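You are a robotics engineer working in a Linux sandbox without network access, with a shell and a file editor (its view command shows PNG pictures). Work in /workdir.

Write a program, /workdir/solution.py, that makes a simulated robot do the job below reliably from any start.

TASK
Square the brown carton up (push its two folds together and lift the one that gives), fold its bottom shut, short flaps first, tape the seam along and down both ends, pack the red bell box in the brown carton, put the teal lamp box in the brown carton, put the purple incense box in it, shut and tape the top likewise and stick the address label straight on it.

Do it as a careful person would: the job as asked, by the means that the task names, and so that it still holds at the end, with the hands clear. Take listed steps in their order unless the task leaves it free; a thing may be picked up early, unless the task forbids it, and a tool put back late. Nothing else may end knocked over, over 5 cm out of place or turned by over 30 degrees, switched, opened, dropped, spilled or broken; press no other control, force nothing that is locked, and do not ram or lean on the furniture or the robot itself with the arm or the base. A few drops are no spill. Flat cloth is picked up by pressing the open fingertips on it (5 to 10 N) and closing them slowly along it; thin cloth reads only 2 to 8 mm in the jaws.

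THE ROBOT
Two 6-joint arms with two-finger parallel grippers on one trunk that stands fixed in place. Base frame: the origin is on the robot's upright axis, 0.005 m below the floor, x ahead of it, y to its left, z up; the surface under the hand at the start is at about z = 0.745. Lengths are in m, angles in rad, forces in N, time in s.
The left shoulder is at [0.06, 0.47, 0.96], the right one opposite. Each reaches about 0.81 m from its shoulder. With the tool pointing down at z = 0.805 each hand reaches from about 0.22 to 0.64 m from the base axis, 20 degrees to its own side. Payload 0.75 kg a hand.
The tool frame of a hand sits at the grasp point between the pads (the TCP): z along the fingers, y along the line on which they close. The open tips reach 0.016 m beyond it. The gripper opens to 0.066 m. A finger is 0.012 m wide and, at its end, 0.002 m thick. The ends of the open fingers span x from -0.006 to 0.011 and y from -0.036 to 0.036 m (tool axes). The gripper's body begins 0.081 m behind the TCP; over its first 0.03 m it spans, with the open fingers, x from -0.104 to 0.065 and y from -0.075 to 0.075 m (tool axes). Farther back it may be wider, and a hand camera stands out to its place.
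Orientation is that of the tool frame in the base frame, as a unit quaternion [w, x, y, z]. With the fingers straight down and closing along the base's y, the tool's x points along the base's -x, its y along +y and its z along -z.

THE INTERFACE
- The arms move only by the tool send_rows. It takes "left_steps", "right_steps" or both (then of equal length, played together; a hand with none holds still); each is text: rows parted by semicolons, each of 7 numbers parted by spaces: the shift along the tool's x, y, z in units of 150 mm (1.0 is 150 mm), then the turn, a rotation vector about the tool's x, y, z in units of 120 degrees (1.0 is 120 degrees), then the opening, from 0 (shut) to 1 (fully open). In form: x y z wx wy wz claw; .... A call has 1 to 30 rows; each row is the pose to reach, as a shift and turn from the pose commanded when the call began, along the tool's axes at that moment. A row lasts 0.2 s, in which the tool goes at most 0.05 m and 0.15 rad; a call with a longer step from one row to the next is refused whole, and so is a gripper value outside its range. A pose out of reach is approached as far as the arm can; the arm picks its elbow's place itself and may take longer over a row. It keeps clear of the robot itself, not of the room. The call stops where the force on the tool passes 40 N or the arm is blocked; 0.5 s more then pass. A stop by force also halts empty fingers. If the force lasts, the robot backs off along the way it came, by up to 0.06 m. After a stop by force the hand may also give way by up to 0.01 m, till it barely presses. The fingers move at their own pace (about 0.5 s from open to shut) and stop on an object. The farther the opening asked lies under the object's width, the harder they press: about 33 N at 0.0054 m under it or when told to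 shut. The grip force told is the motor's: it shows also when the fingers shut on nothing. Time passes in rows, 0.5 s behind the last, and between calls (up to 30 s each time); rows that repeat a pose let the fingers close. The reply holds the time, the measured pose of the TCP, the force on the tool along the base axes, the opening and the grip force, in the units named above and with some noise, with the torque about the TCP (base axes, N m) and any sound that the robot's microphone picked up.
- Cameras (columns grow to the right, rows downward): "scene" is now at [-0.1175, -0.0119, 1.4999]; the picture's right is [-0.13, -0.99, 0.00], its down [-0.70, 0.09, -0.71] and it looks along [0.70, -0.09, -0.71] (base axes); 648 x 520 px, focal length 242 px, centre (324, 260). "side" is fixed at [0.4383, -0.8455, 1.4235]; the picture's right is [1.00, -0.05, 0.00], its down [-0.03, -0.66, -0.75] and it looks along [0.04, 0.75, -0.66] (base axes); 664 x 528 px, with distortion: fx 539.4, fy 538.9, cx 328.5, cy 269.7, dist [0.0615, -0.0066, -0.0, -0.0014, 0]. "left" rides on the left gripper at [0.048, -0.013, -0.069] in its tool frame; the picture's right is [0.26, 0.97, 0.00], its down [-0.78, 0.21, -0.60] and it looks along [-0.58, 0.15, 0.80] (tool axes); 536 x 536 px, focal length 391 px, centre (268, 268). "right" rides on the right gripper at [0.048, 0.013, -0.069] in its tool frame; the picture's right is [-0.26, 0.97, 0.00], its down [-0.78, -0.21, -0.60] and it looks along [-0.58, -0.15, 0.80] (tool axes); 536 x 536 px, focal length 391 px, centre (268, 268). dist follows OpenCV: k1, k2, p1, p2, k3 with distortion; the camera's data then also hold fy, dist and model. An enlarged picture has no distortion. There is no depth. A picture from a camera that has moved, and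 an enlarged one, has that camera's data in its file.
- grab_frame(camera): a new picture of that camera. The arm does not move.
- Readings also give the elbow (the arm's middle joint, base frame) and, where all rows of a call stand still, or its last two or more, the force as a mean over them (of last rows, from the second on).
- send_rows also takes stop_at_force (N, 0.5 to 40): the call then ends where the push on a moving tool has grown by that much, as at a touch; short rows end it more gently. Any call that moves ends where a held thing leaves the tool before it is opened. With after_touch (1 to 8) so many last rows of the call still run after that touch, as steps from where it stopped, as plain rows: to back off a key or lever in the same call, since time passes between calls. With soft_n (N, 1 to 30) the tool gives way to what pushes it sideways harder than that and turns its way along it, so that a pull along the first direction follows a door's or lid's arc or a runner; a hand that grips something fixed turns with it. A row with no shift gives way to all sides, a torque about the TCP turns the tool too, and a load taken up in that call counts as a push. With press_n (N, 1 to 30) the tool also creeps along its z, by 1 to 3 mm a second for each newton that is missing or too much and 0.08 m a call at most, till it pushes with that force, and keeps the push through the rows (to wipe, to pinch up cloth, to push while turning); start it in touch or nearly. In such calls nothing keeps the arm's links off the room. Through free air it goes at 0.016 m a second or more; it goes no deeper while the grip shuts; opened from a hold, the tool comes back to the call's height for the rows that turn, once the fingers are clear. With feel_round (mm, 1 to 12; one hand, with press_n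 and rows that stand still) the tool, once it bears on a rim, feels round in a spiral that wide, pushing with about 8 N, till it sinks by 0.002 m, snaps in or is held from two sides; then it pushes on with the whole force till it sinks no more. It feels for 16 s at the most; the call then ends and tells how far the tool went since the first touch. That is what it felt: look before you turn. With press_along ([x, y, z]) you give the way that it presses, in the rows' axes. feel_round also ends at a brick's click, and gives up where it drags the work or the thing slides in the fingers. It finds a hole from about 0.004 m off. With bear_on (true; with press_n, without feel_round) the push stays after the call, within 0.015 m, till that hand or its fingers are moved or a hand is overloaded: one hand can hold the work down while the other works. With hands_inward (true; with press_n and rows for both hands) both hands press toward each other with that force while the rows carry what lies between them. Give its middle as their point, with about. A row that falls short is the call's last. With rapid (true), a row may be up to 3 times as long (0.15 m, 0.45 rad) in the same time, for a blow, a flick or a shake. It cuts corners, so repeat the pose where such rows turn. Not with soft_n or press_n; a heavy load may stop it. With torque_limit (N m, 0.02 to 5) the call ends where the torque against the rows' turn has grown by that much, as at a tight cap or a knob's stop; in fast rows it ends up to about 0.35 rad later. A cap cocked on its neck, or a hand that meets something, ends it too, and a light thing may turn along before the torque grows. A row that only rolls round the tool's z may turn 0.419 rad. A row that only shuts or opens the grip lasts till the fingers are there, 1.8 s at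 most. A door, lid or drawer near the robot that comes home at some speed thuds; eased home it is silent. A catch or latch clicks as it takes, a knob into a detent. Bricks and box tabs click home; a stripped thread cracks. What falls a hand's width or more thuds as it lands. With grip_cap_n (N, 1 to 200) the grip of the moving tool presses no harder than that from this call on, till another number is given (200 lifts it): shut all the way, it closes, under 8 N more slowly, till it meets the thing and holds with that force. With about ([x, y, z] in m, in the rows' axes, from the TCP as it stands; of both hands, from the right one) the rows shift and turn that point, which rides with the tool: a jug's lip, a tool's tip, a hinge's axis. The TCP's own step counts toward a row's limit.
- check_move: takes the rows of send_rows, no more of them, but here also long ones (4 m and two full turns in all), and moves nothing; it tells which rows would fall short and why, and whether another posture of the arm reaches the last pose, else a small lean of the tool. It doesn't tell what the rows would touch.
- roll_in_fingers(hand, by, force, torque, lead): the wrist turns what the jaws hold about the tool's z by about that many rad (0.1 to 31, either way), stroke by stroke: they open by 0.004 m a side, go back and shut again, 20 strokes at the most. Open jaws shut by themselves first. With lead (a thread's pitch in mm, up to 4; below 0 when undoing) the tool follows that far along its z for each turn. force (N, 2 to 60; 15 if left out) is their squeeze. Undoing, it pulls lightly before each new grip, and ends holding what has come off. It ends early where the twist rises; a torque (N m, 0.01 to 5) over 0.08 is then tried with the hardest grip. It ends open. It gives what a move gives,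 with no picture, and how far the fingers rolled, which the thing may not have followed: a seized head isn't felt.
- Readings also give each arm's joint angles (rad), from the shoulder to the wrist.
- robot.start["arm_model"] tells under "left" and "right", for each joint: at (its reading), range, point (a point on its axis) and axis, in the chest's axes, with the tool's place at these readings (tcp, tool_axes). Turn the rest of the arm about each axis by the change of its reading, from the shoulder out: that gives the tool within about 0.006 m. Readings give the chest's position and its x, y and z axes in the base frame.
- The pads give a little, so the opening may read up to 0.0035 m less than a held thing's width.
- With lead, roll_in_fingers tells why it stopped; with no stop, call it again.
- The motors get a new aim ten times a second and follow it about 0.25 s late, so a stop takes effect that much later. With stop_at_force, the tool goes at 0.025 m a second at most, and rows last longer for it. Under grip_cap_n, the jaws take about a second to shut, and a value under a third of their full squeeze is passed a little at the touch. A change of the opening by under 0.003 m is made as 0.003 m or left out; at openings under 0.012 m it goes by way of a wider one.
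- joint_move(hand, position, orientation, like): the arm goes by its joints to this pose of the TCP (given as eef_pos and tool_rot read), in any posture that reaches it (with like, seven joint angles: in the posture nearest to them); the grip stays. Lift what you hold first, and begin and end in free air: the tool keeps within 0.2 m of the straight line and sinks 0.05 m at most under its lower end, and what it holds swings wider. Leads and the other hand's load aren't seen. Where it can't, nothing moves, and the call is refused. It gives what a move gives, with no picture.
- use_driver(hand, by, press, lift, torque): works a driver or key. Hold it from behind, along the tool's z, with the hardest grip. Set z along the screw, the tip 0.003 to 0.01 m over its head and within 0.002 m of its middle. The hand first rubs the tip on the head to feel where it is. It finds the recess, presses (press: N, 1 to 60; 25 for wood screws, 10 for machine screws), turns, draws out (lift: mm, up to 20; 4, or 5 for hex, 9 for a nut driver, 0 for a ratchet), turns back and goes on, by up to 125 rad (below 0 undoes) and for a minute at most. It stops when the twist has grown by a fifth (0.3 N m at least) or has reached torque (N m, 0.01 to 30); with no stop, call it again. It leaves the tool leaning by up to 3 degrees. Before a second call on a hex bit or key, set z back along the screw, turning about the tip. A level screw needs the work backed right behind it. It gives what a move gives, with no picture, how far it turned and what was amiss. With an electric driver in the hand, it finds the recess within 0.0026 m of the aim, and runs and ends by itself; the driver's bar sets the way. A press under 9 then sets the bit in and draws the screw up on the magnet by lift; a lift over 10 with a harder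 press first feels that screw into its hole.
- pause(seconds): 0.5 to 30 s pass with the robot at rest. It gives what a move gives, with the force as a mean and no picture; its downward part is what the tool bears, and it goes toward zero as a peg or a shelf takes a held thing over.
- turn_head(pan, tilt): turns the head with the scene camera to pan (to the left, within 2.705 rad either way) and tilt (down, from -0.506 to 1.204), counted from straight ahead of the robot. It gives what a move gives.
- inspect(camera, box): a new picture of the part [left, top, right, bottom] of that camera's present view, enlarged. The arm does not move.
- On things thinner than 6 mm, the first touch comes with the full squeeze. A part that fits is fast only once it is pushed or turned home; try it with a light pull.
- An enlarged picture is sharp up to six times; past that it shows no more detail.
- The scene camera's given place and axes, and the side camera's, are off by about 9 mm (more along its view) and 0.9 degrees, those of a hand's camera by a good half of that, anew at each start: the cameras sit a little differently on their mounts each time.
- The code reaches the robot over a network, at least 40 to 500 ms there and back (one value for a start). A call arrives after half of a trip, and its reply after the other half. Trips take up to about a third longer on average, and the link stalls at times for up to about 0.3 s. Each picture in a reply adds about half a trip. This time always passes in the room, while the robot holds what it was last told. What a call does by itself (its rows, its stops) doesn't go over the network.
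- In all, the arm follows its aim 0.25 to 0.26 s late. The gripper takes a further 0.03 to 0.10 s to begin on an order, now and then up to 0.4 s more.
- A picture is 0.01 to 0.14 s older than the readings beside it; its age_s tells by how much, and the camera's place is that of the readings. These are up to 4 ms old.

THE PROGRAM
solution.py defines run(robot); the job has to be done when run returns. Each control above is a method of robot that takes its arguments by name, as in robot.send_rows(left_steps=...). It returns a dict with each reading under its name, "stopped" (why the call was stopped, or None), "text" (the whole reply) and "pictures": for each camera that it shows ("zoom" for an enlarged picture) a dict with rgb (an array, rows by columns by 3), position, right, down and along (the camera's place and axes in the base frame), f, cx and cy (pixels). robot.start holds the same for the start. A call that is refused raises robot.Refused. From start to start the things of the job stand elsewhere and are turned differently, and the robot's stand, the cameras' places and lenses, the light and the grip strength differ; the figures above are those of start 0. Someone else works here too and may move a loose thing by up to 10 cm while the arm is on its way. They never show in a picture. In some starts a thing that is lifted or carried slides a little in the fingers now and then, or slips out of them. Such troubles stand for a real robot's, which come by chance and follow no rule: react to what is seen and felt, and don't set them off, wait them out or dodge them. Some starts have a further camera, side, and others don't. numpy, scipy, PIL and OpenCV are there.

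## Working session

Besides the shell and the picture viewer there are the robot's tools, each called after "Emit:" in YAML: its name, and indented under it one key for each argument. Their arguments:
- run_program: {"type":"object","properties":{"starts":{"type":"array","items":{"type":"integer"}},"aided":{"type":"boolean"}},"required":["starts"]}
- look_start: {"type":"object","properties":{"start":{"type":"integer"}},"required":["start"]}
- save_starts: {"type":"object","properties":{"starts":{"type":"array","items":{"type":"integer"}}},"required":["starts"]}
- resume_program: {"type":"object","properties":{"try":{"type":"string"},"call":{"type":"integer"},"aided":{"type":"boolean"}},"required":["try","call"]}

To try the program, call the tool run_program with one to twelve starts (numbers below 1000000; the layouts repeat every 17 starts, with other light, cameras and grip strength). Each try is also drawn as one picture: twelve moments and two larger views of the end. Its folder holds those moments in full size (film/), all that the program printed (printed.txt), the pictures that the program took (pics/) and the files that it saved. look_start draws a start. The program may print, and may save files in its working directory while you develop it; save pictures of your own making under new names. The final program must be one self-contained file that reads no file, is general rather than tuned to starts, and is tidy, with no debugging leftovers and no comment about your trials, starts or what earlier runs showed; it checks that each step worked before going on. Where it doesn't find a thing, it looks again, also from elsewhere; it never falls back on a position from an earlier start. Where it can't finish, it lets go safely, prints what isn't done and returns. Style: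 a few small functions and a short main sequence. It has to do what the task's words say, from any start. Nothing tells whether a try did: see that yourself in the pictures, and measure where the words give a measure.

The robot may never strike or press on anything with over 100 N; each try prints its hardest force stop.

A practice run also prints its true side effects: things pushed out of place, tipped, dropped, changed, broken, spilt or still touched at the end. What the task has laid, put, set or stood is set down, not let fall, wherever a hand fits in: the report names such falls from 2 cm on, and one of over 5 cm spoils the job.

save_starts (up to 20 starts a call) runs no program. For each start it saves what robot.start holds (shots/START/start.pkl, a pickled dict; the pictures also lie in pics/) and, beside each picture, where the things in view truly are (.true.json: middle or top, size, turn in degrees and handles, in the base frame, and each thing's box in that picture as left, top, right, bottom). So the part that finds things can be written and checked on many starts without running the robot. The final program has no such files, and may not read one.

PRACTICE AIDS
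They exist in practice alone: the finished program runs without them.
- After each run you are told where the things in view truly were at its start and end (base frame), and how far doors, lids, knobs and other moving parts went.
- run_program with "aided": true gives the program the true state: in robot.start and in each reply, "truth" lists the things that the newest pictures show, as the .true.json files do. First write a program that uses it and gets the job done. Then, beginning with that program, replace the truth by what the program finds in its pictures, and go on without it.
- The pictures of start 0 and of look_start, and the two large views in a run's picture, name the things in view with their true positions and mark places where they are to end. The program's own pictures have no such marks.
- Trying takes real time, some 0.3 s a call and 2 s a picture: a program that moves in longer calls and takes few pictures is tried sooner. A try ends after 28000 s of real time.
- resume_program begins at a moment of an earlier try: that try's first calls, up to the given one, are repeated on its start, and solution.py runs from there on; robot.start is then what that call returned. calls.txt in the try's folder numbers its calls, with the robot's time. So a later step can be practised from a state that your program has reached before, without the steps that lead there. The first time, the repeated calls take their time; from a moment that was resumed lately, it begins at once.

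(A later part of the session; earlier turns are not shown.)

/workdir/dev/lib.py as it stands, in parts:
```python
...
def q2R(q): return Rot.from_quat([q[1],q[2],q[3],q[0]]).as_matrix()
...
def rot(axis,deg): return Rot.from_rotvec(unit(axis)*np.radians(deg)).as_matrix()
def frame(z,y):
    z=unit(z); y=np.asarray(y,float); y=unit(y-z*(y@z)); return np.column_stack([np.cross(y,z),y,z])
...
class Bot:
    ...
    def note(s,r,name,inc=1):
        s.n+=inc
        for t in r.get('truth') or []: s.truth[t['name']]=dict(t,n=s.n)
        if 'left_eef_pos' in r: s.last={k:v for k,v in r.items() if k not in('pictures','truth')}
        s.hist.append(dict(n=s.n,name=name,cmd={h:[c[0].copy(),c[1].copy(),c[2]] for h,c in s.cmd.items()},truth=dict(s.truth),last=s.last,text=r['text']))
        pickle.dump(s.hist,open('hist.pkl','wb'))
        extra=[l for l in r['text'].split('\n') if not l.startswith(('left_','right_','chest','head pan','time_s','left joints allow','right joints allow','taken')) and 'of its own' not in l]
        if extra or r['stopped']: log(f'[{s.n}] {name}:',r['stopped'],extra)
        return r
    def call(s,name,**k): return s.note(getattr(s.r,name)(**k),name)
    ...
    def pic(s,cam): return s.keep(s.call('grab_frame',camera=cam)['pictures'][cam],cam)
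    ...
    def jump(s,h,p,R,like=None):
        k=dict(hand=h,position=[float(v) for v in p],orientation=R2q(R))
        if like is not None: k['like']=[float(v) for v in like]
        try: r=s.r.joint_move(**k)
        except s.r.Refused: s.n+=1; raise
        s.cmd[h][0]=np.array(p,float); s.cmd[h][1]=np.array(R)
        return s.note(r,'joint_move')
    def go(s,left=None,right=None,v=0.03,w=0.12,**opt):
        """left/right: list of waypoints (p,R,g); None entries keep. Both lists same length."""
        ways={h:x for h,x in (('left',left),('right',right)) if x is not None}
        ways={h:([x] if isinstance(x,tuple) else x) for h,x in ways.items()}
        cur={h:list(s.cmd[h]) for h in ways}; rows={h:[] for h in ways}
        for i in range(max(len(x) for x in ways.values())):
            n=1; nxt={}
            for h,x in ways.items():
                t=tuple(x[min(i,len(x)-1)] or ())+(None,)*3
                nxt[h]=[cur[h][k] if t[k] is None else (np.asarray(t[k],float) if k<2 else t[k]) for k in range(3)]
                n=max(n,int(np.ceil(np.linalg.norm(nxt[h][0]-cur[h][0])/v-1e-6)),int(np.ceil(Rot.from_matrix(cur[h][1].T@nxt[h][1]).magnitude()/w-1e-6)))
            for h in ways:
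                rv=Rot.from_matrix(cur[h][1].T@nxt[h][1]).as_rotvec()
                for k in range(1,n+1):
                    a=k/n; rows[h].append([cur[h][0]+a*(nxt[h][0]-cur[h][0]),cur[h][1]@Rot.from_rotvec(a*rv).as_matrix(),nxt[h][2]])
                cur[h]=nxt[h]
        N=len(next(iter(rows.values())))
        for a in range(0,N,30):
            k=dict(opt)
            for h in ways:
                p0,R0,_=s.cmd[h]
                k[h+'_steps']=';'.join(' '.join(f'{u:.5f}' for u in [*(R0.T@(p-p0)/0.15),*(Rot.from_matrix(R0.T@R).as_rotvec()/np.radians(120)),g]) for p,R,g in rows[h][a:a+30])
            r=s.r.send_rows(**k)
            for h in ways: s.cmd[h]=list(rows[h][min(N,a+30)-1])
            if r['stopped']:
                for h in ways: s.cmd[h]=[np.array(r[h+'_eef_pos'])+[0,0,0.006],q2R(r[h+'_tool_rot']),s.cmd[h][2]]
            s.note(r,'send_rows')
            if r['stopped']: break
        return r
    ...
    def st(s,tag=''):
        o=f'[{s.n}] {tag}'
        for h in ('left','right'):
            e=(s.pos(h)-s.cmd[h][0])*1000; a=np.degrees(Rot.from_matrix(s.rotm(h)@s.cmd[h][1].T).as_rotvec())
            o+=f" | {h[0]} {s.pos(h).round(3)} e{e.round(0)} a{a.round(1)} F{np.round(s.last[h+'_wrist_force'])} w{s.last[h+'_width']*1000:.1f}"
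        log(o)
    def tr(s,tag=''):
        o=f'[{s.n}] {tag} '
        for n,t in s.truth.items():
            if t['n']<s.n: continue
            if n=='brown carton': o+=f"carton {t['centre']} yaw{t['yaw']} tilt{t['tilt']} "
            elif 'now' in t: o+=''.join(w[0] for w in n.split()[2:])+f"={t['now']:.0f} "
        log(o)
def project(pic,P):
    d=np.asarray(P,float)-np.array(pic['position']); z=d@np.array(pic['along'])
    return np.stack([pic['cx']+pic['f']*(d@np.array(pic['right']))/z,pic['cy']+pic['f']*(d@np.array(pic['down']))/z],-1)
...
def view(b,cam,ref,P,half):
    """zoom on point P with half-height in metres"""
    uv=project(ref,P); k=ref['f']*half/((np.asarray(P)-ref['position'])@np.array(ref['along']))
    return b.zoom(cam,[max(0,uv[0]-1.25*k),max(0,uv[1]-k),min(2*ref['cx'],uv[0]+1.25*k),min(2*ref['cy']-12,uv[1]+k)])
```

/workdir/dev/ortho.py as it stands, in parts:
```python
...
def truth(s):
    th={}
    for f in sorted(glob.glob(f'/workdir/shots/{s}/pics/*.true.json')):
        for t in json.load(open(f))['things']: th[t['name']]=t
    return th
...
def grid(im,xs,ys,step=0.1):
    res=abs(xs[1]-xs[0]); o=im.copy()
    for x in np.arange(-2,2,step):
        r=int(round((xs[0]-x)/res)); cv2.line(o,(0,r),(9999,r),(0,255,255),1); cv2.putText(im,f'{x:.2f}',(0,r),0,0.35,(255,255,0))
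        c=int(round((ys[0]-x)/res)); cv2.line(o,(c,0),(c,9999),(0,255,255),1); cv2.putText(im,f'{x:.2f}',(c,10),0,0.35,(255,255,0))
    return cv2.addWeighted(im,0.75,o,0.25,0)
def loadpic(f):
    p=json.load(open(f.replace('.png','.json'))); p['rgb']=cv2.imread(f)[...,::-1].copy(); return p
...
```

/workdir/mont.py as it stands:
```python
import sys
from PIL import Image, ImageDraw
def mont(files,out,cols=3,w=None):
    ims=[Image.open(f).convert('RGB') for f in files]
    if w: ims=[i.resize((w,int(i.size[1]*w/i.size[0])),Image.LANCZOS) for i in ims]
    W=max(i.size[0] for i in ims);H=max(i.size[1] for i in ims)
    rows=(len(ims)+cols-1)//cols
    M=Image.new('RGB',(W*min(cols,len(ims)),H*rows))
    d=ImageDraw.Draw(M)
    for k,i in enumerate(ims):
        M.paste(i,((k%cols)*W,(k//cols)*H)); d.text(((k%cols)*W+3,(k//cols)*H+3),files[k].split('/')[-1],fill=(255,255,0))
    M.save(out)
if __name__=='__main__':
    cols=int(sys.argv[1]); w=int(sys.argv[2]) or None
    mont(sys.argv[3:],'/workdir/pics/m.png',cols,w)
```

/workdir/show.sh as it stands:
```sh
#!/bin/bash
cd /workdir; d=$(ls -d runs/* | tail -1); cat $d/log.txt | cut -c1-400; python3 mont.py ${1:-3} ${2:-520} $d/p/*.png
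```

Emit:
run_program:
  starts: [0]
  aided: true

```text
start 0: the program ran to its end; ended at 13 s after 9 calls; force stops 0; side effects: none; picture: runs/006_start0/film.png
truly, at the start (base frame, m): brown carton middle [0.411, -0.132, 0.747], turned -82.0 degrees; red bell box middle [0.431, 0.189, 0.794], turned -82.0 degrees; brown carton inside top [0.367, -0.138, 0.833], turned -82.0 degrees; teal lamp box middle [0.445, 0.09, 0.787], turned -82.0 degrees; purple incense box middle [0.522, 0.151, 0.775], turned -82.0 degrees; address label middle [0.3, 0.12, 0.832], turned -82.0 degrees; label feeder middle [0.325, 0.124, 0.794], turned -82.0 degrees; order board middle [0.394, 0.133, 0.751], turned -82.0 degrees; brown carton back bottom flap middle [0.342, -0.313, 0.756], turned to 0.0 degrees (shut 90.0, open 0.0); brown carton front bottom flap middle [0.318, -0.145, 0.747], turned to 0.0 degrees (shut 90.0, open 0.0); brown carton back wall middle [0.435, -0.3, 0.756], turned to 178.0 degrees (shut 90.0, open 0.0); brown carton left bottom flap middle [0.317, -0.11, 0.753], turned to 0.0 degrees (shut 90.0, open 0.0); brown carton left wall middle [0.406, -0.097, 0.753], turned to 2.0 degrees (shut 90.0, open 0.0); brown carton right bottom flap middle [0.351, -0.348, 0.75], turned to -0.0 degrees (shut 90.0, open 0.0); brown carton right wall middle [0.44, -0.335, 0.75], turned to 2.0 degrees (shut 90.0, open 0.0); brown carton left top flap middle [0.495, -0.085, 0.753], turned to 0.0 degrees (shut 90.0, open 0.0)
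truly, at the end (base frame, m): brown carton middle [0.411, -0.132, 0.747], turned -82.0 degrees; red bell box middle [0.431, 0.189, 0.794], turned -82.0 degrees; brown carton inside top [0.367, -0.138, 0.833], turned -82.0 degrees; teal lamp box middle [0.445, 0.09, 0.787], turned -82.0 degrees; purple incense box middle [0.522, 0.151, 0.775], turned -82.0 degrees; address label middle [0.3, 0.12, 0.832], turned -82.0 degrees; brown carton back top flap middle [0.528, -0.287, 0.756], turned to 0.0 degrees (shut 90.0, open 0.0); brown carton front top flap middle [0.504, -0.119, 0.747], turned to 0.0 degrees (shut 90.0, open 0.0); brown carton right top flap middle [0.529, -0.322, 0.75], turned to -0.0 degrees (shut 90.0, open 0.0); brown carton back wall middle [0.435, -0.3, 0.756], turned to 178.0 degrees (shut 90.0, open 0.0); brown carton left top flap middle [0.495, -0.085, 0.753], turned to 0.0 degrees (shut 90.0, open 0.0); label feeder middle [0.325, 0.124, 0.794], turned -82.0 degrees; brown carton right wall middle [0.44, -0.335, 0.75], turned to 2.0 degrees (shut 90.0, open 0.0); brown carton left wall middle [0.406, -0.097, 0.753], turned to 2.0 degrees (shut 90.0, open 0.0); order board middle [0.394, 0.133, 0.751], turned -82.0 degrees; brown carton back bottom flap middle [0.342, -0.313, 0.756], turned to 0.0 degrees (shut 90.0, open 0.0)
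truly, parts that move: brown carton back bottom flap turns from 90 (shut) to 0 (open) degrees: 0 at the start, 0 to 0 on the way, 0 at the end; brown carton front bottom flap turns from 90 (shut) to 0 (open) degrees: 0 at the start, 0 to 0 on the way, 0 at the end; brown carton back wall turns from 90 (shut) to 0 (open) degrees: 178 at the start, 178 to 178 on the way, 178 at the end; brown carton left bottom flap turns from 90 (shut) to 0 (open) degrees: 0 at the start, 0 to 0 on the way, 0 at the end; brown carton left wall turns from 90 (shut) to 0 (open) degrees: 2 at the start, 2 to 2 on the way, 2 at the end; brown carton right bottom flap turns from 90 (shut) to 0 (open) degrees: -0 at the start, -0 to -0 on the way, -0 at the end; brown carton right wall turns from 90 (shut) to 0 (open) degrees: 2 at the start, 2 to 2 on the way, 2 at the end; brown carton left top flap turns from 90 (shut) to 0 (open) degrees: 0 at the start, 0 to 0 on the way, 0 at the end
```

```bash
cd /workdir; d=$(ls -d runs/* | tail -1); cat $d/log.txt; cat > dev/handview.py <<'EOF'
from ortho import *
d=sys.argv[1]
hist={h['n']:h for h in pickle.load(open(d+'/hist.pkl','rb'))}
out=[]
for f in sorted(glob.glob(d+'/p/*.png')):
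    n=int(f.split('/')[-1][:3]); L=hist[n]['last']; pic=loadpic(f)
    p=np.array(L['right_eef_pos']); R=q2R(L['right_tool_rot'])
    k=0 if abs(R[:,1]@np.array(pic['along']))>0.7 else 1
    res=0.0004
    zs=np.arange(0.04,-0.22,-res); xs=np.arange(0.10,-0.14,-res)
    P=p+zs[:,None,None]*R[:,2]+xs[None,:,None]*R[:,k]
    uv=project(pic,P).astype(np.float32)
    im=cv2.remap(pic['rgb'],uv[...,0]-.5,uv[...,1]-.5,cv2.INTER_CUBIC)
    im=(255*(im/255.)**0.6).astype(np.uint8)
    out.append(grid(im,zs,xs,0.02))
cv2.imwrite('/workdir/pics/m.png',np.hstack(out)[...,::-1])
EOF
python3 dev/handview.py $d
```

```text
[2]  | l [0.341 0.096 0.988] e[0. 0. 0.] a[0. 0. 0.] F[-1.  1. -0.] w65.9 | r [ 0.52  -0.191  0.91 ] e[ 1. -0. -3.] a[0.2 0.6 0.1] F[2. 1. 4.] w65.9
[5]  | l [0.341 0.096 0.988] e[0. 0. 0.] a[0. 0. 0.] F[-1.  0. -1.] w65.9 | r [ 0.519 -0.19   0.909] e[-0.  0. -3.] a[-0.4  0.4  0.2] F[2. 2. 4.] w65.9
[8]  | l [0.341 0.096 0.988] e[0. 0. 0.] a[0. 0. 0.] F[-0.  1.  0.] w65.9 | r [ 0.519 -0.191  0.908] e[-1. -1. -4.] a[-0.3  0.4 -0.1] F[-1.  0.  4.] w0.0
```

View /workdir/pics/m.png

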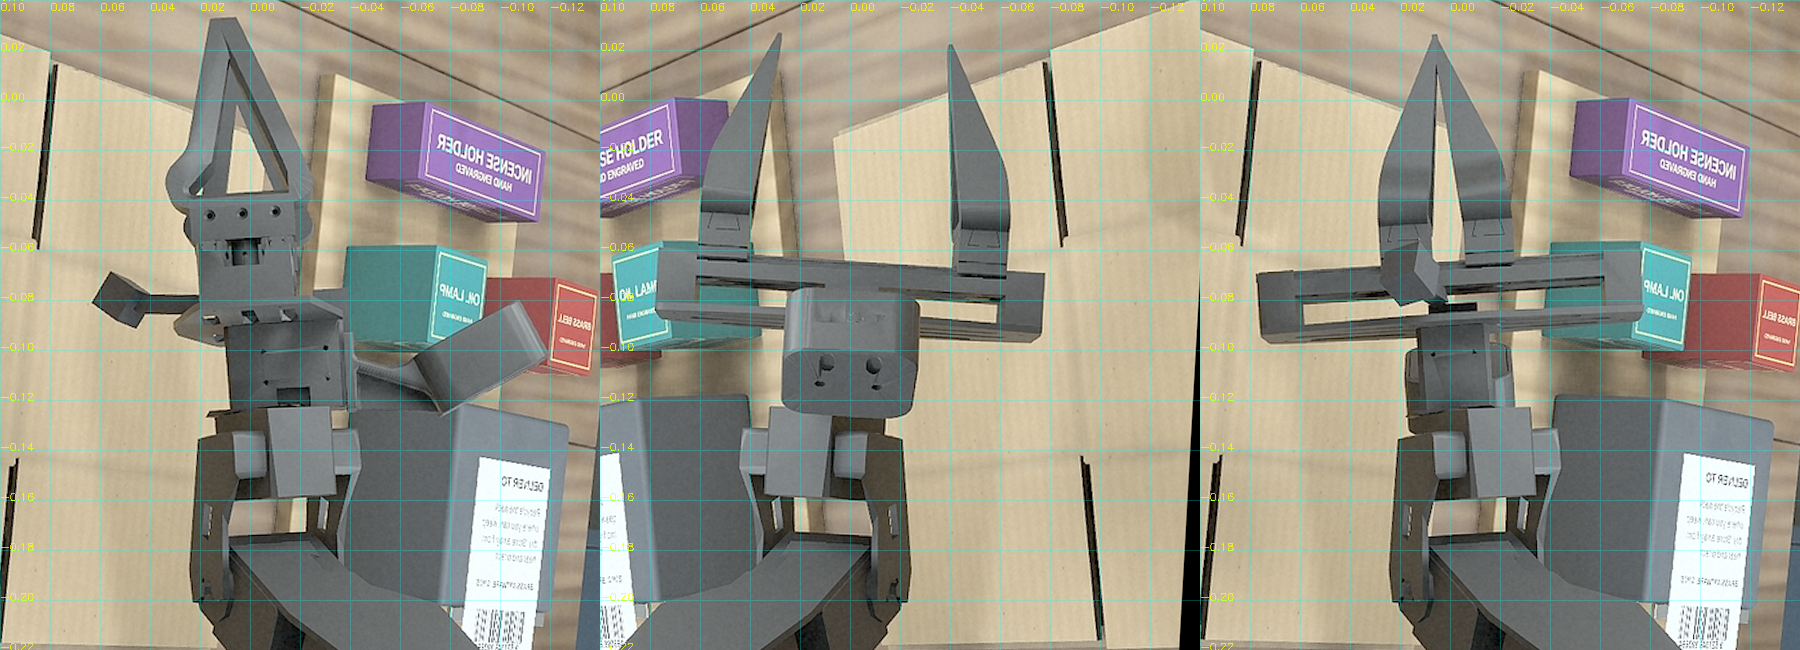

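```bash
cd /workdir
cat > solution.py <<'EOF'
import sys; sys.path.insert(0,'/workdir/dev')
from lib import *
def run(robot):
    b=Bot(robot)
    S=robot.start['pictures']
    c=b.truth['brown carton']; Rz=rot(Z,c['yaw']+90); v=Rz@X; u=-Rz@Y
    zt=c['foot_top_z'][0]
    L=np.array([*c['centre'][:2],zt])-0.12*u
    tip=np.array([0.003,0,0.016])
    def RL(a): return rot(v,-a)@frame(-Z,v)   # D405 toward the carton
    def RR(a): return rot(v,a)@frame(-Z,-v)
    def at(p,R,g=0.8): return (p-R@tip,R,g)
    F0=L+0.41*u
    b.jump('left',*at(L-0.022*u+0.08*Z,RL(5))[:2])
    b.jump('right',*at(F0+0.022*u+0.08*Z,RR(5))[:2]); b.st()
    b.go(left=[at(L-0.022*u+0.001*Z,RL(5))],right=[at(F0+0.022*u+0.001*Z,RR(5))],v=0.015); b.st()
    b.pic('left'); b.pic('right')
    b.go(left=[at(L-0.003*u+0.001*Z,RL(5))],right=[at(F0+0.003*u+0.001*Z,RR(5))],v=0.005); b.st(); b.tr()
    def pose(th):
        sh=0.08*np.clip((th-25)/50,0,1); a=5+38*np.clip((th-35)/45,0,1)
        l=L+sh*u; t=np.radians(th)
        F=l+(0.24+0.17*np.cos(t))*u+0.17*np.sin(t)*Z
        return at(l-0.003*u+(0.001+0.004*a/43)*Z,RL(a)),at(F+0.003*u-0.008*Z*min(1,th/10),RR(5))
    for ths in [(5,10,15,20),(30,40,50),(60,70,80),(85,90)]:
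        P=[pose(t) for t in ths]
        b.go(left=[p[0] for p in P],right=[p[1] for p in P],v=0.01); b.st(); b.tr(ths[-1]); b.pic('side')
    p=b.cmd['right'][0]
    b.go(right=[(p+0.05*u,),(p+0.07*u+0.1*Z,)],v=0.01); b.tr()
    for i in range(2): b.call('pause',seconds=4); b.tr()
    b.pic('side');view(b,'scene',S['scene'],L+0.2*u,0.25)
EOF
```

```text
(no output)
```

Emit:
run_program:
  starts: [0]
  aided: true

```text
start 0: the program ran to its end; ended at 32 s after 19 calls; force stops 1, the hardest at 40 N; side effects: carton left is still touched; picture: runs/007_start0/film.png
truly, at the start (base frame, m): brown carton middle [0.411, -0.132, 0.747], turned -82.0 degrees; red bell box middle [0.431, 0.189, 0.794], turned -82.0 degrees; brown carton inside top [0.367, -0.138, 0.833], turned -82.0 degrees; teal lamp box middle [0.445, 0.09, 0.787], turned -82.0 degrees; purple incense box middle [0.522, 0.151, 0.775], turned -82.0 degrees; address label middle [0.3, 0.12, 0.832], turned -82.0 degrees; label feeder middle [0.325, 0.124, 0.794], turned -82.0 degrees; order board middle [0.394, 0.133, 0.751], turned -82.0 degrees; brown carton back bottom flap middle [0.342, -0.313, 0.756], turned to 0.0 degrees (shut 90.0, open 0.0); brown carton front bottom flap middle [0.318, -0.145, 0.747], turned to 0.0 degrees (shut 90.0, open 0.0); brown carton back wall middle [0.435, -0.3, 0.756], turned to 178.0 degrees (shut 90.0, open 0.0); brown carton left bottom flap middle [0.317, -0.11, 0.753], turned to 0.0 degrees (shut 90.0, open 0.0); brown carton left wall middle [0.406, -0.097, 0.753], turned to 2.0 degrees (shut 90.0, open 0.0); brown carton right bottom flap middle [0.351, -0.348, 0.75], turned to -0.0 degrees (shut 90.0, open 0.0);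 brown carton right wall middle [0.44, -0.335, 0.75], turned to 2.0 degrees (shut 90.0, open 0.0); brown carton left top flap middle [0.495, -0.085, 0.753], turned to 0.0 degrees (shut 90.0, open 0.0)
truly, at the end (base frame, m): brown carton middle [0.424, -0.211, 0.747], turned -81.0 degrees; red bell box middle [0.431, 0.189, 0.794], turned -82.0 degrees; brown carton inside top [0.38, -0.218, 0.833], turned -81.0 degrees; teal lamp box middle [0.445, 0.09, 0.787], turned -82.0 degrees; purple incense box middle [0.522, 0.151, 0.775], turned -82.0 degrees; address label middle [0.3, 0.12, 0.832], turned -82.0 degrees; brown carton left wall middle [0.419, -0.176, 0.753], turned to 2.0 degrees (shut 90.0, open 0.0); brown carton left top flap middle [0.508, -0.163, 0.754], turned to -0.2 degrees (shut 90.0, open 0.0); brown carton left bottom flap middle [0.33, -0.19, 0.754], turned to -0.2 degrees (shut 90.0, open 0.0); brown carton front top flap middle [0.517, -0.197, 0.747], turned to 0.4 degrees (shut 90.0, open 0.0); brown carton front bottom flap middle [0.332, -0.226, 0.747], turned to 0.4 degrees (shut 90.0, open 0.0); order board middle [0.394, 0.133, 0.751], turned -82.0 degrees; label feeder middle [0.325, 0.124, 0.794], turned -82.0 degrees; brown carton back wall middle [0.451, -0.379, 0.756], turned to 178.0 degrees (shut 90.0, open 0.0); brown carton back bottom flap middle [0.358, -0.393, 0.756], turned to 0.3 degrees (shut 90.0, open 0.0); brown carton back top flap middle [0.543, -0.364, 0.756], turned to 0.3 degrees (shut 90.0, open 0.0)
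truly, parts that move: brown carton back bottom flap turns from 90 (shut) to 0 (open) degrees: 0 at the start, 0 to 0.3 on the way, 0.3 at the end; brown carton front bottom flap turns from 90 (shut) to 0 (open) degrees: 0 at the start, 0 to 0.4 on the way, 0.4 at the end; brown carton back wall turns from 90 (shut) to 0 (open) degrees: 178 at the start, 178 to 178 on the way, 178 at the end; brown carton left bottom flap turns from 90 (shut) to 0 (open) degrees: 0 at the start, -0.2 to 0 on the way, -0.2 at the end; brown carton left wall turns from 90 (shut) to 0 (open) degrees: 2 at the start, 2 to 2 on the way, 2 at the end; brown carton right bottom flap turns from 90 (shut) to 0 (open) degrees: -0 at the start, -0 to -0 on the way, 0 at the end; brown carton right wall turns from 90 (shut) to 0 (open) degrees: 2 at the start, 2 to 2 on the way, 2 at the end; brown carton left top flap turns from 90 (shut) to 0 (open) degrees: 0 at the start, -0.2 to 0 on the way, -0.2 at the end
```

```bash
cd /workdir; ./show.sh 4 480
```

```text
[2]  | l [0.39  0.012 0.834] e[-2.  5. -8.] a[1.2 0.8 0.2] F[-11.  16.   1.] w65.9 | r [ 0.454 -0.439  0.841] e[-0.  1. -1.] a[-0.1  0.1  0. ] F[2. 0. 6.] w65.9
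[3]  | l [0.392 0.009 0.763] e[0. 2. 0.] a[ 0.3  0.  -0. ] F[ 3. -2.  8.] w52.9 | r [ 0.454 -0.44   0.762] e[-0. -0.  0.] a[-0.2  0.4  0.1] F[3. 0. 5.] w52.9
[6]  | l [ 0.398 -0.003  0.761] e[ 4.  9. -1.] a[0.9 0.3 1.2] F[-15.  26.  12.] w52.9 | r [ 0.454 -0.436  0.761] e[  3. -16.  -1.] a[-0.6  0.2 -2. ] F[  8. -12.  11.] w52.5
[6]  carton [0.411, -0.132, 0.747] yaw-82.0 tilt0 bw=178 lbf=0 lw=2 rbf=-0 rw=2 ltf=0 rtf=-0 
[7]  | l [ 0.398 -0.003  0.761] e[ 4.  8. -1.] a[1.  0.2 0.5] F[-9. 19. 12.] w52.5 | r [ 0.443 -0.421  0.795] e[ -7. -11. -16.] a[-0.9  2.2 -0.1] F[ 1. -8. -8.] w52.9
[7] 20 carton [0.41, -0.13, 0.756] yaw-83.0 tilt5 bw=178 lbf=0 lw=2 rbf=-0 rw=2 ltf=0 rtf=-0 
[9] send_rows: stopped in row 3 (left hand): the force on the tool passed its limit at 40 N (the readings are from after the stop); the commanded pose is now the measured one ['stops so far: 1, the hardest at 40 N', 'stopped in row 3 (left hand): the force on the tool passed its limit at 40 N (the readings are from after the stop); the commanded pose is now the measured one']
[9]  | l [ 0.399 -0.004  0.761] e[ 0.  0. -6.] a[0. 0. 0.] F[ 6. -8.  4.] w52.5 | r [ 0.446 -0.42   0.81 ] e[ 0.  0. -6.] a[0. 0. 0.] F[-0.  1.  5.] w52.9
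[9] 50 carton [0.411, -0.131, 0.748] yaw-83.0 tilt1 bw=178 lbf=-0 lw=2 rbf=0 rw=2 ltf=-0 rtf=0 
[11] send_rows: None ['stops so far: 1, the hardest at 40 N']
[11]  | l [ 0.406 -0.08   0.763] e[ 3.  1. -1.] a[-0.6 -0.2 -0.4] F[ 5. -2.  2.] w52.9 | r [ 0.44  -0.362  0.897] e[ -3.  -2. -24.] a[-0.7  2.1 -0. ] F[ 0. -2. -8.] w52.9
[11] 80 carton [0.424, -0.211, 0.747] yaw-81.0 tilt0 bbf=0 fbf=0 bw=178 lbf=-0 lw=2 rbf=0 rw=2 ltf=-0 ftf=0 btf=0 
[13] send_rows: None ['stops so far: 1, the hardest at 40 N']
[13]  | l [ 0.407 -0.08   0.763] e[ 3.  0. -1.] a[-0.7 -0.1 -0. ] F[3. 0. 3.] w52.9 | r [ 0.437 -0.335  0.903] e[ -2.  -3. -20.] a[-0.6  1.7 -0.1] F[-2. -1. -6.] w52.9
[13] 90 carton [0.424, -0.211, 0.747] yaw-81.0 tilt0 bbf=0 fbf=0 bw=178 lbf=-0 lw=2 rbf=0 rw=2 ltf=-0 ftf=0 btf=0 
[15] send_rows: None ['stops so far: 1, the hardest at 40 N']
[15]  carton [0.424, -0.211, 0.747] yaw-81.0 tilt0 bbf=0 fbf=0 bw=178 lbf=-0 lw=2 rw=2 ltf=-0 ftf=0 
[16] pause: None ['stops so far: 1, the hardest at 40 N']
[16]  carton [0.424, -0.211, 0.747] yaw-81.0 tilt0 bbf=0 fbf=0 bw=178 lbf=-0 lw=2 rw=2 ltf=-0 ftf=0 
[17] pause: None ['stops so far: 1, the hardest at 40 N']
[17]  carton [0.424, -0.211, 0.747] yaw-81.0 tilt0 bbf=0 fbf=0 bw=178 lbf=-0 lw=2 rw=2 ltf=-0 ftf=0 
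```

View /workdir/pics/m.png

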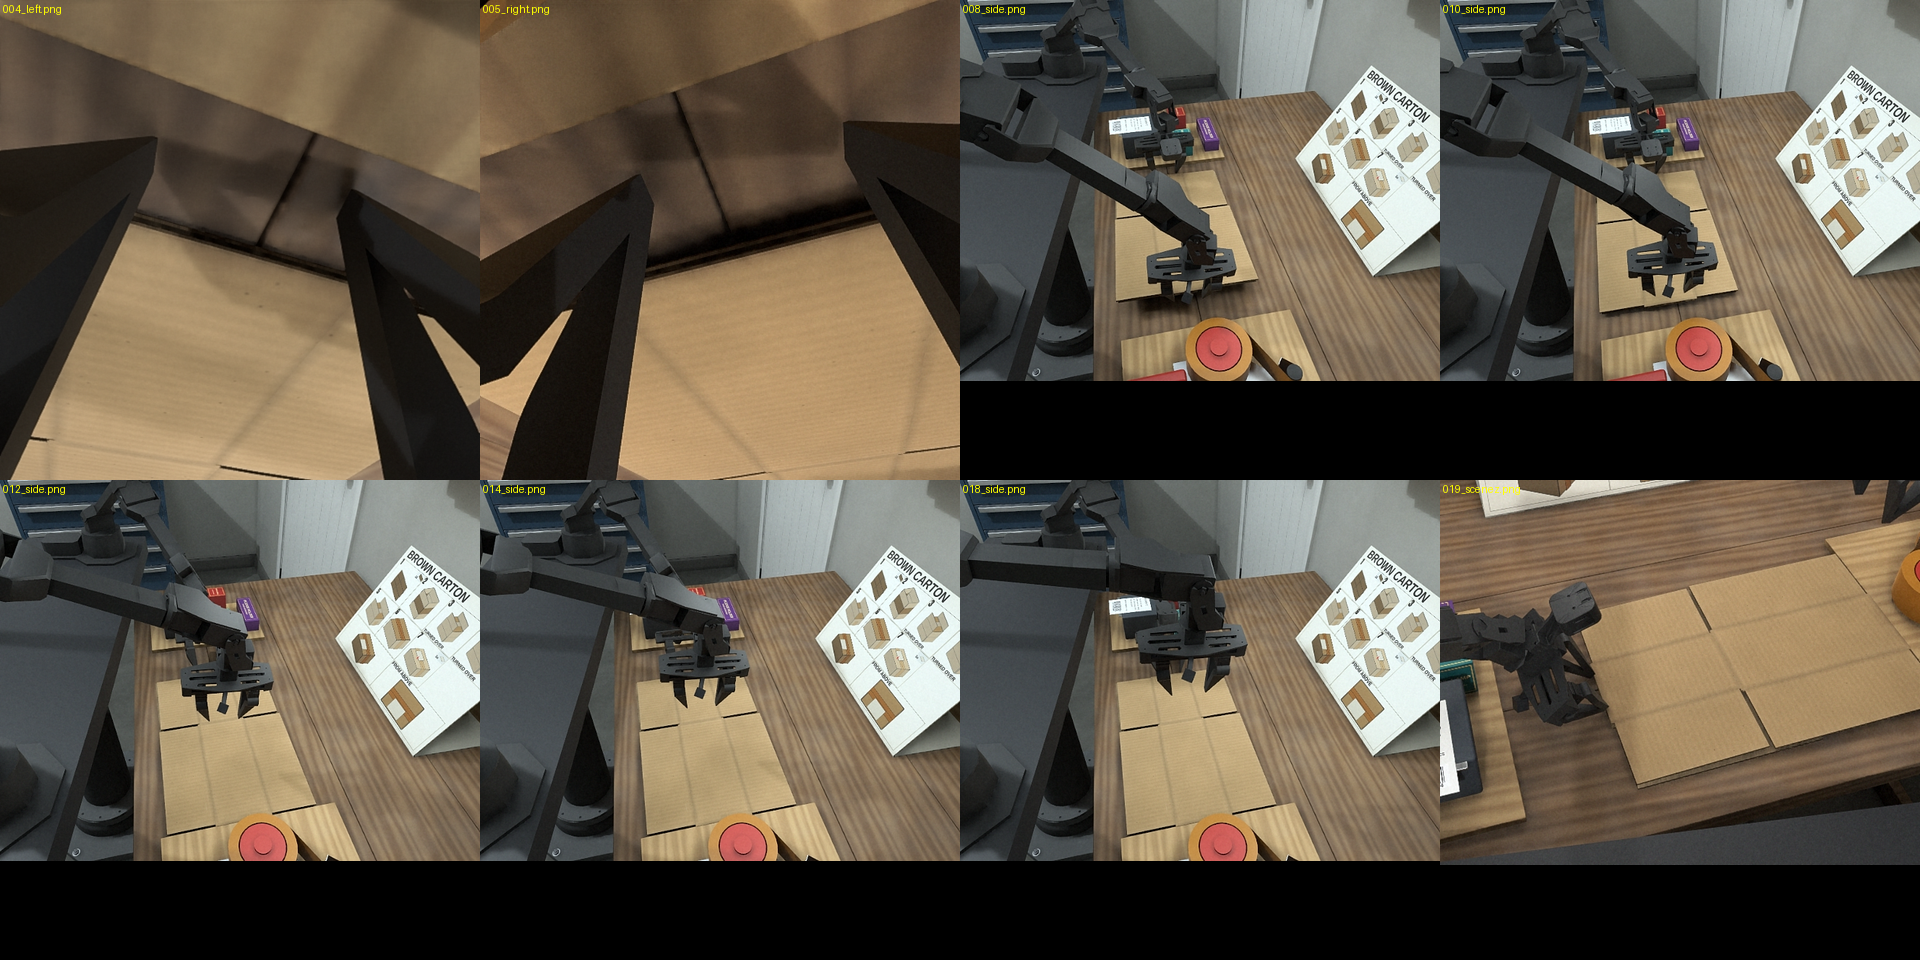

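```bash
cd /workdir; python3 - <<'EOF'
s=open('dev/lib.py').read()
s=s.replace("+[0,0,0.006]","")
s=s.replace("'right joints allow','taken')","'right joints allow','taken','stops so far','stopped in')")
open('dev/lib.py','w').write(s)
EOF
cat > solution.py <<'EOF'
import sys; sys.path.insert(0,'/workdir/dev')
from lib import *
def run(robot):
    b=Bot(robot)
    S=robot.start['pictures']
    c=b.truth['brown carton']; Rz=rot(Z,c['yaw']+90); v=Rz@X; u=-Rz@Y
    zt=c['foot_top_z'][0]
    L=np.array([*c['centre'][:2],zt])-0.12*u
    def RL(a): return rot(v,-a)@frame(-Z,-u)
    def RR(a): return rot(v,a)@frame(-Z,-u)
    def atl(p,a): return (p-RL(a)@[0.003,0.033,0.016],RL(a),1)
    def atr(p,a): return (p-RR(a)@[0.003,-0.033,0.016],RR(a),1)
    F0=L+0.41*u
    b.jump('left',*atl(L-0.015*u+0.08*Z,15)[:2])
    b.jump('right',*atr(F0+0.015*u+0.08*Z,18)[:2]); b.st()
    b.go(left=[atl(L-0.015*u+0.001*Z,15)],right=[atr(F0+0.015*u+0.008*Z,18)],v=0.015); b.st()
    b.go(left=[atl(L-0.00*u+0.001*Z,15)],right=[atr(F0+0.00*u+0.008*Z,18)],v=0.005); b.st(); b.tr()
    b.pic('left'); b.pic('right')
    view(b,'scene',S['scene'],L+0.03*u+0.04*Z,0.1);view(b,'scene',S['scene'],F0-0.03*u+0.04*Z,0.1)
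    for d in (0.01,0.02,0.03,0.04,0.05):
        r=b.go(right=[atr(F0-d*u+(0.008+0.3*d)*Z,18+150*d)],v=0.005); b.st(); b.tr(d)
        if r['stopped'] or b.truth['brown carton back wall']['now']<170: break
    b.pic('side');view(b,'scene',S['scene'],L+0.2*u,0.25)
EOF
```

```text
(no output)
```

Emit:
run_program:
  starts: [0]
  aided: true

```text
start 0: the program ran to its end; ended at 14 s after 15 calls; force stops 0; side effects: carton is still touched; carton right is still touched; picture: runs/008_start0/film.png
truly, at the start (base frame, m): brown carton middle [0.411, -0.132, 0.747], turned -82.0 degrees; red bell box middle [0.431, 0.189, 0.794], turned -82.0 degrees; brown carton inside top [0.367, -0.138, 0.833], turned -82.0 degrees; teal lamp box middle [0.445, 0.09, 0.787], turned -82.0 degrees; purple incense box middle [0.522, 0.151, 0.775], turned -82.0 degrees; address label middle [0.3, 0.12, 0.832], turned -82.0 degrees; label feeder middle [0.325, 0.124, 0.794], turned -82.0 degrees; order board middle [0.394, 0.133, 0.751], turned -82.0 degrees; brown carton back bottom flap middle [0.342, -0.313, 0.756], turned to 0.0 degrees (shut 90.0, open 0.0); brown carton front bottom flap middle [0.318, -0.145, 0.747], turned to 0.0 degrees (shut 90.0, open 0.0); brown carton back wall middle [0.435, -0.3, 0.756], turned to 178.0 degrees (shut 90.0, open 0.0); brown carton left bottom flap middle [0.317, -0.11, 0.753], turned to 0.0 degrees (shut 90.0, open 0.0); brown carton left wall middle [0.406, -0.097, 0.753], turned to 2.0 degrees (shut 90.0, open 0.0); brown carton right bottom flap middle [0.351, -0.348, 0.75], turned to -0.0 degrees (shut 90.0, open 0.0); brown carton right wall middle [0.44, -0.335, 0.75], turned to 2.0 degrees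 (shut 90.0, open 0.0); brown carton left top flap middle [0.495, -0.085, 0.753], turned to 0.0 degrees (shut 90.0, open 0.0)
truly, at the end (base frame, m): brown carton middle [0.411, -0.122, 0.747], turned -82.0 degrees; red bell box middle [0.431, 0.189, 0.794], turned -82.0 degrees; brown carton inside top [0.367, -0.128, 0.833], turned -82.0 degrees; teal lamp box middle [0.445, 0.09, 0.787], turned -82.0 degrees; purple incense box middle [0.522, 0.151, 0.775], turned -82.0 degrees; address label middle [0.3, 0.12, 0.832], turned -82.0 degrees; brown carton left wall middle [0.406, -0.087, 0.755], turned to 3.0 degrees (shut 90.0, open 0.0); brown carton right wall middle [0.439, -0.325, 0.751], turned to 3.0 degrees (shut 90.0, open 0.0); brown carton back wall middle [0.434, -0.29, 0.759], turned to 177.0 degrees (shut 90.0, open 0.0); brown carton left top flap middle [0.495, -0.075, 0.755], turned to 0.0 degrees (shut 90.0, open 0.0); brown carton right top flap middle [0.528, -0.313, 0.751], turned to -0.0 degrees (shut 90.0, open 0.0); brown carton left bottom flap middle [0.317, -0.099, 0.755], turned to 0.0 degrees (shut 90.0, open 0.0); brown carton right bottom flap middle [0.35, -0.337, 0.751], turned to -0.0 degrees (shut 90.0, open 0.0); brown carton front top flap middle [0.504, -0.109, 0.747], turned to 0.0 degrees (shut 90.0, open 0.0); brown carton back top flap middle [0.527, -0.277, 0.759], turned to 0.0 degrees (shut 90.0, open 0.0); brown carton front bottom flap middle [0.318, -0.135, 0.747], turned to 0.0 degrees (shut 90.0, open 0.0)
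truly, parts that move: brown carton back bottom flap turns from 90 (shut) to 0 (open) degrees: 0 at the start, 0 to 0 on the way, 0 at the end; brown carton front bottom flap turns from 90 (shut) to 0 (open) degrees: 0 at the start, 0 to 0 on the way, 0 at the end; brown carton back wall turns from 90 (shut) to 0 (open) degrees: 178 at the start, 177 to 178 on the way, 177 at the end; brown carton left bottom flap turns from 90 (shut) to 0 (open) degrees: 0 at the start, 0 to 0 on the way, 0 at the end; brown carton left wall turns from 90 (shut) to 0 (open) degrees: 2 at the start, 2 to 3 on the way, 3 at the end; brown carton right bottom flap turns from 90 (shut) to 0 (open) degrees: -0 at the start, -0 to -0 on the way, -0 at the end; brown carton right wall turns from 90 (shut) to 0 (open) degrees: 2 at the start, 2 to 3 on the way, 3 at the end; brown carton left top flap turns from 90 (shut) to 0 (open) degrees: 0 at the start, 0 to 0 on the way, 0 at the end
```

```bash
cd /workdir; ./show.sh 3 480
```

```text
[2]  | l [ 0.397 -0.02   0.84 ] e[-2.  5. -9.] a[ 1.4  0.9 -0. ] F[-12.  15.   1.] w65.9 | r [ 0.452 -0.407  0.85 ] e[-1.  0. -0.] a[-0.1  0.4  0.2] F[ 3. -1.  5.] w65.9
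[3]  | l [ 0.399 -0.023  0.768] e[-0.  3. -2.] a[0.8 0.4 0.2] F[ 3. -2.  8.] w65.9 | r [ 0.452 -0.408  0.778] e[-1. -0. -0.] a[-0.   0.3  0.1] F[ 3. -0.  4.] w65.9
[4]  | l [ 0.404 -0.032  0.768] e[ 3.  9. -2.] a[1.1 0.8 0.7] F[-15.  24.  13.] w65.9 | r [ 0.449 -0.393  0.776] e[-2. -1. -2.] a[-0.   0.7  0.2] F[ 5. -1.  3.] w65.9
[4]  carton [0.411, -0.132, 0.747] yaw-82.0 tilt0 bbf=0 bw=178 lbf=0 lw=2 rbf=-0 rw=2 ltf=0 ftf=0 btf=0 rtf=-0 
[9]  | l [ 0.404 -0.032  0.768] e[ 3.  8. -2.] a[1.  0.6 0.7] F[-15.  24.  11.] w65.9 | r [ 0.447 -0.387  0.776] e[-2. -4. -6.] a[-0.6  0.7  0.1] F[ 9. -3. -0.] w65.9
[9] 0.01 carton [0.41, -0.125, 0.747] yaw-82.0 tilt0 fbf=0 bw=178 lbf=0 lw=2 rbf=-0 rw=2 ltf=0 ftf=0 btf=0 rtf=-0 
[10]  | l [ 0.404 -0.032  0.768] e[ 3.  8. -2.] a[1.1 0.6 0.6] F[-14.  23.  12.] w65.9 | r [ 0.447 -0.387  0.776] e[ -1. -13. -10.] a[-1.5  0.4  0.1] F[ 0. -9. -1.] w65.9
[10] 0.02 carton [0.41, -0.125, 0.747] yaw-82.0 tilt0 fbf=0 bw=178 lbf=0 lw=2 rbf=-0 rw=2 ltf=0 ftf=0 btf=0 rtf=-0 
[11]  | l [ 0.404 -0.032  0.768] e[ 3.  8. -2.] a[1.1 0.7 0.2] F[-13.  24.  13.] w65.9 | r [ 0.448 -0.386  0.777] e[  1. -21. -12.] a[-2.2  0.1 -0.1] F[  6. -16.  -3.] w66.2
[11] 0.03 carton [0.411, -0.125, 0.747] yaw-82.0 tilt0 fbf=0 bw=178 lbf=0 lw=2 rbf=-0 rw=2 ltf=0 ftf=0 btf=0 rtf=-0 
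[12]  | l [ 0.404 -0.032  0.768] e[ 3.  9. -2.] a[1.5 0.5 0. ] F[-14.  23.  14.] w65.9 | r [ 0.448 -0.385  0.778] e[  3. -30. -15.] a[-2.9 -0.1 -0.3] F[ 10. -23.  -4.] w66.2
[12] 0.04 carton [0.411, -0.124, 0.747] yaw-82.0 tilt0 fbf=0 bw=177 lbf=0 lw=3 rbf=-0 rw=3 ltf=0 ftf=0 btf=0 rtf=-0 
[13]  | l [ 0.404 -0.03   0.768] e[ 3. 10. -2.] a[ 1.6  0.6 -0.2] F[-12.  24.  17.] w65.9 | r [ 0.448 -0.384  0.779] e[  4. -38. -17.] a[-3.5 -0.2 -0.6] F[  9. -29.  -5.] w66.2
[13] 0.05 carton [0.411, -0.122, 0.747] yaw-82.0 tilt0 fbf=0 bw=177 lbf=0 lw=3 rbf=-0 rw=3 ltf=0 ftf=0 btf=0 rtf=-0 
```

View /workdir/pics/m.png

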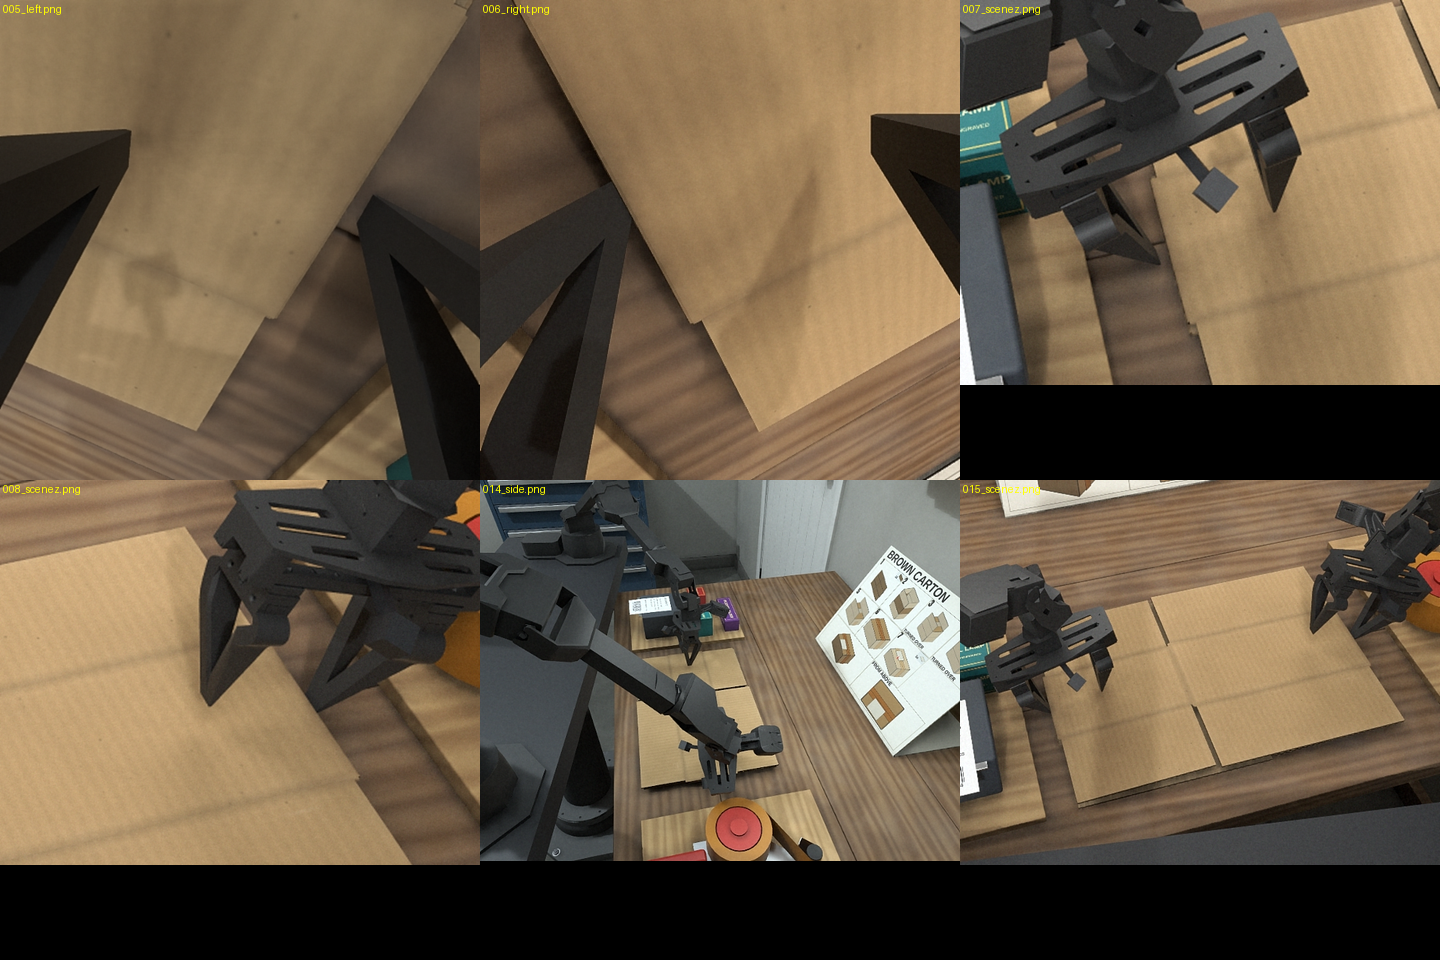

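```bash
cd /workdir; cat > solution.py <<'EOF'
import sys; sys.path.insert(0,'/workdir/dev')
from lib import *
def run(robot):
    b=Bot(robot,('008_start0',13))
    S=pickle.load(open('/workdir/shots/0/start.pkl','rb'))['pictures']
    c=b.truth['brown carton']; Rz=rot(Z,c['yaw']+90); v=Rz@X; u=-Rz@Y
    zt=c['foot_top_z'][0]
    L=np.array([*c['centre'][:2],zt])-0.12*u
    def RL(a): return rot(v,-a)@frame(-Z,-u)
    def RR(a): return rot(v,a)@frame(-Z,-u)
    def atl(p,a,g=1): return (p-RL(a)@[0.003,0.033*g,0.016],RL(a),g)
    def atr(p,a): return (p-RR(a)@[0.003,-0.033,0.016],RR(a),1)
    F0=L+0.41*u
    for z in (0.035,0.045):
        b.go(right=[atr(F0-0.04*u+z*Z,25)],v=0.005); b.st(); b.tr(z)
    b.go(right=[atr(F0-0.01*u+0.05*Z,25)],v=0.005); b.st(); b.tr(z)
    b.go(right=[atr(F0+0.015*u+0.05*Z,25)],v=0.005); b.st(); b.tr('released')
    b.go(left=[atl(L-0.004*u+0.02*Z,20,0.5),atl(L-0.004*u+0.02*Z,20,0),atl(L+0.004*u+0.002*Z,22,0)],v=0.005); b.st(); b.tr('closed')
    b.pic('side')
    def pose(th):
        sh=0.07*np.clip((th-20)/45,0,1); a=22+23*np.clip((th-35)/40,0,1)
        l=L+sh*u; t=np.radians(th)
        F=l+(0.24+0.17*np.cos(t))*u+0.17*np.sin(t)*Z
        return atl(l+0.004*u+(0.002+0.004*a/43)*Z,a,0),atr(F-0.01*u+0.012*Z,25)
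    for ths in [(12,15,20),(30,40,50),(60,70,80),(85,90)]:
        P=[pose(t) for t in ths]
        r=b.go(left=[p[0] for p in P],right=[p[1] for p in P],v=0.01); b.st(); b.tr(ths[-1]); b.pic('side')
        if r['stopped']: return
    p=b.cmd['right'][0]
    b.go(right=[(p+0.05*u,),(p+0.07*u+0.1*Z,)],v=0.01); b.tr()
    for i in range(2): b.call('pause',seconds=4); b.tr()
    view(b,'scene',S['scene'],L+0.2*u,0.25)
EOF
```

```text
(no output)
```

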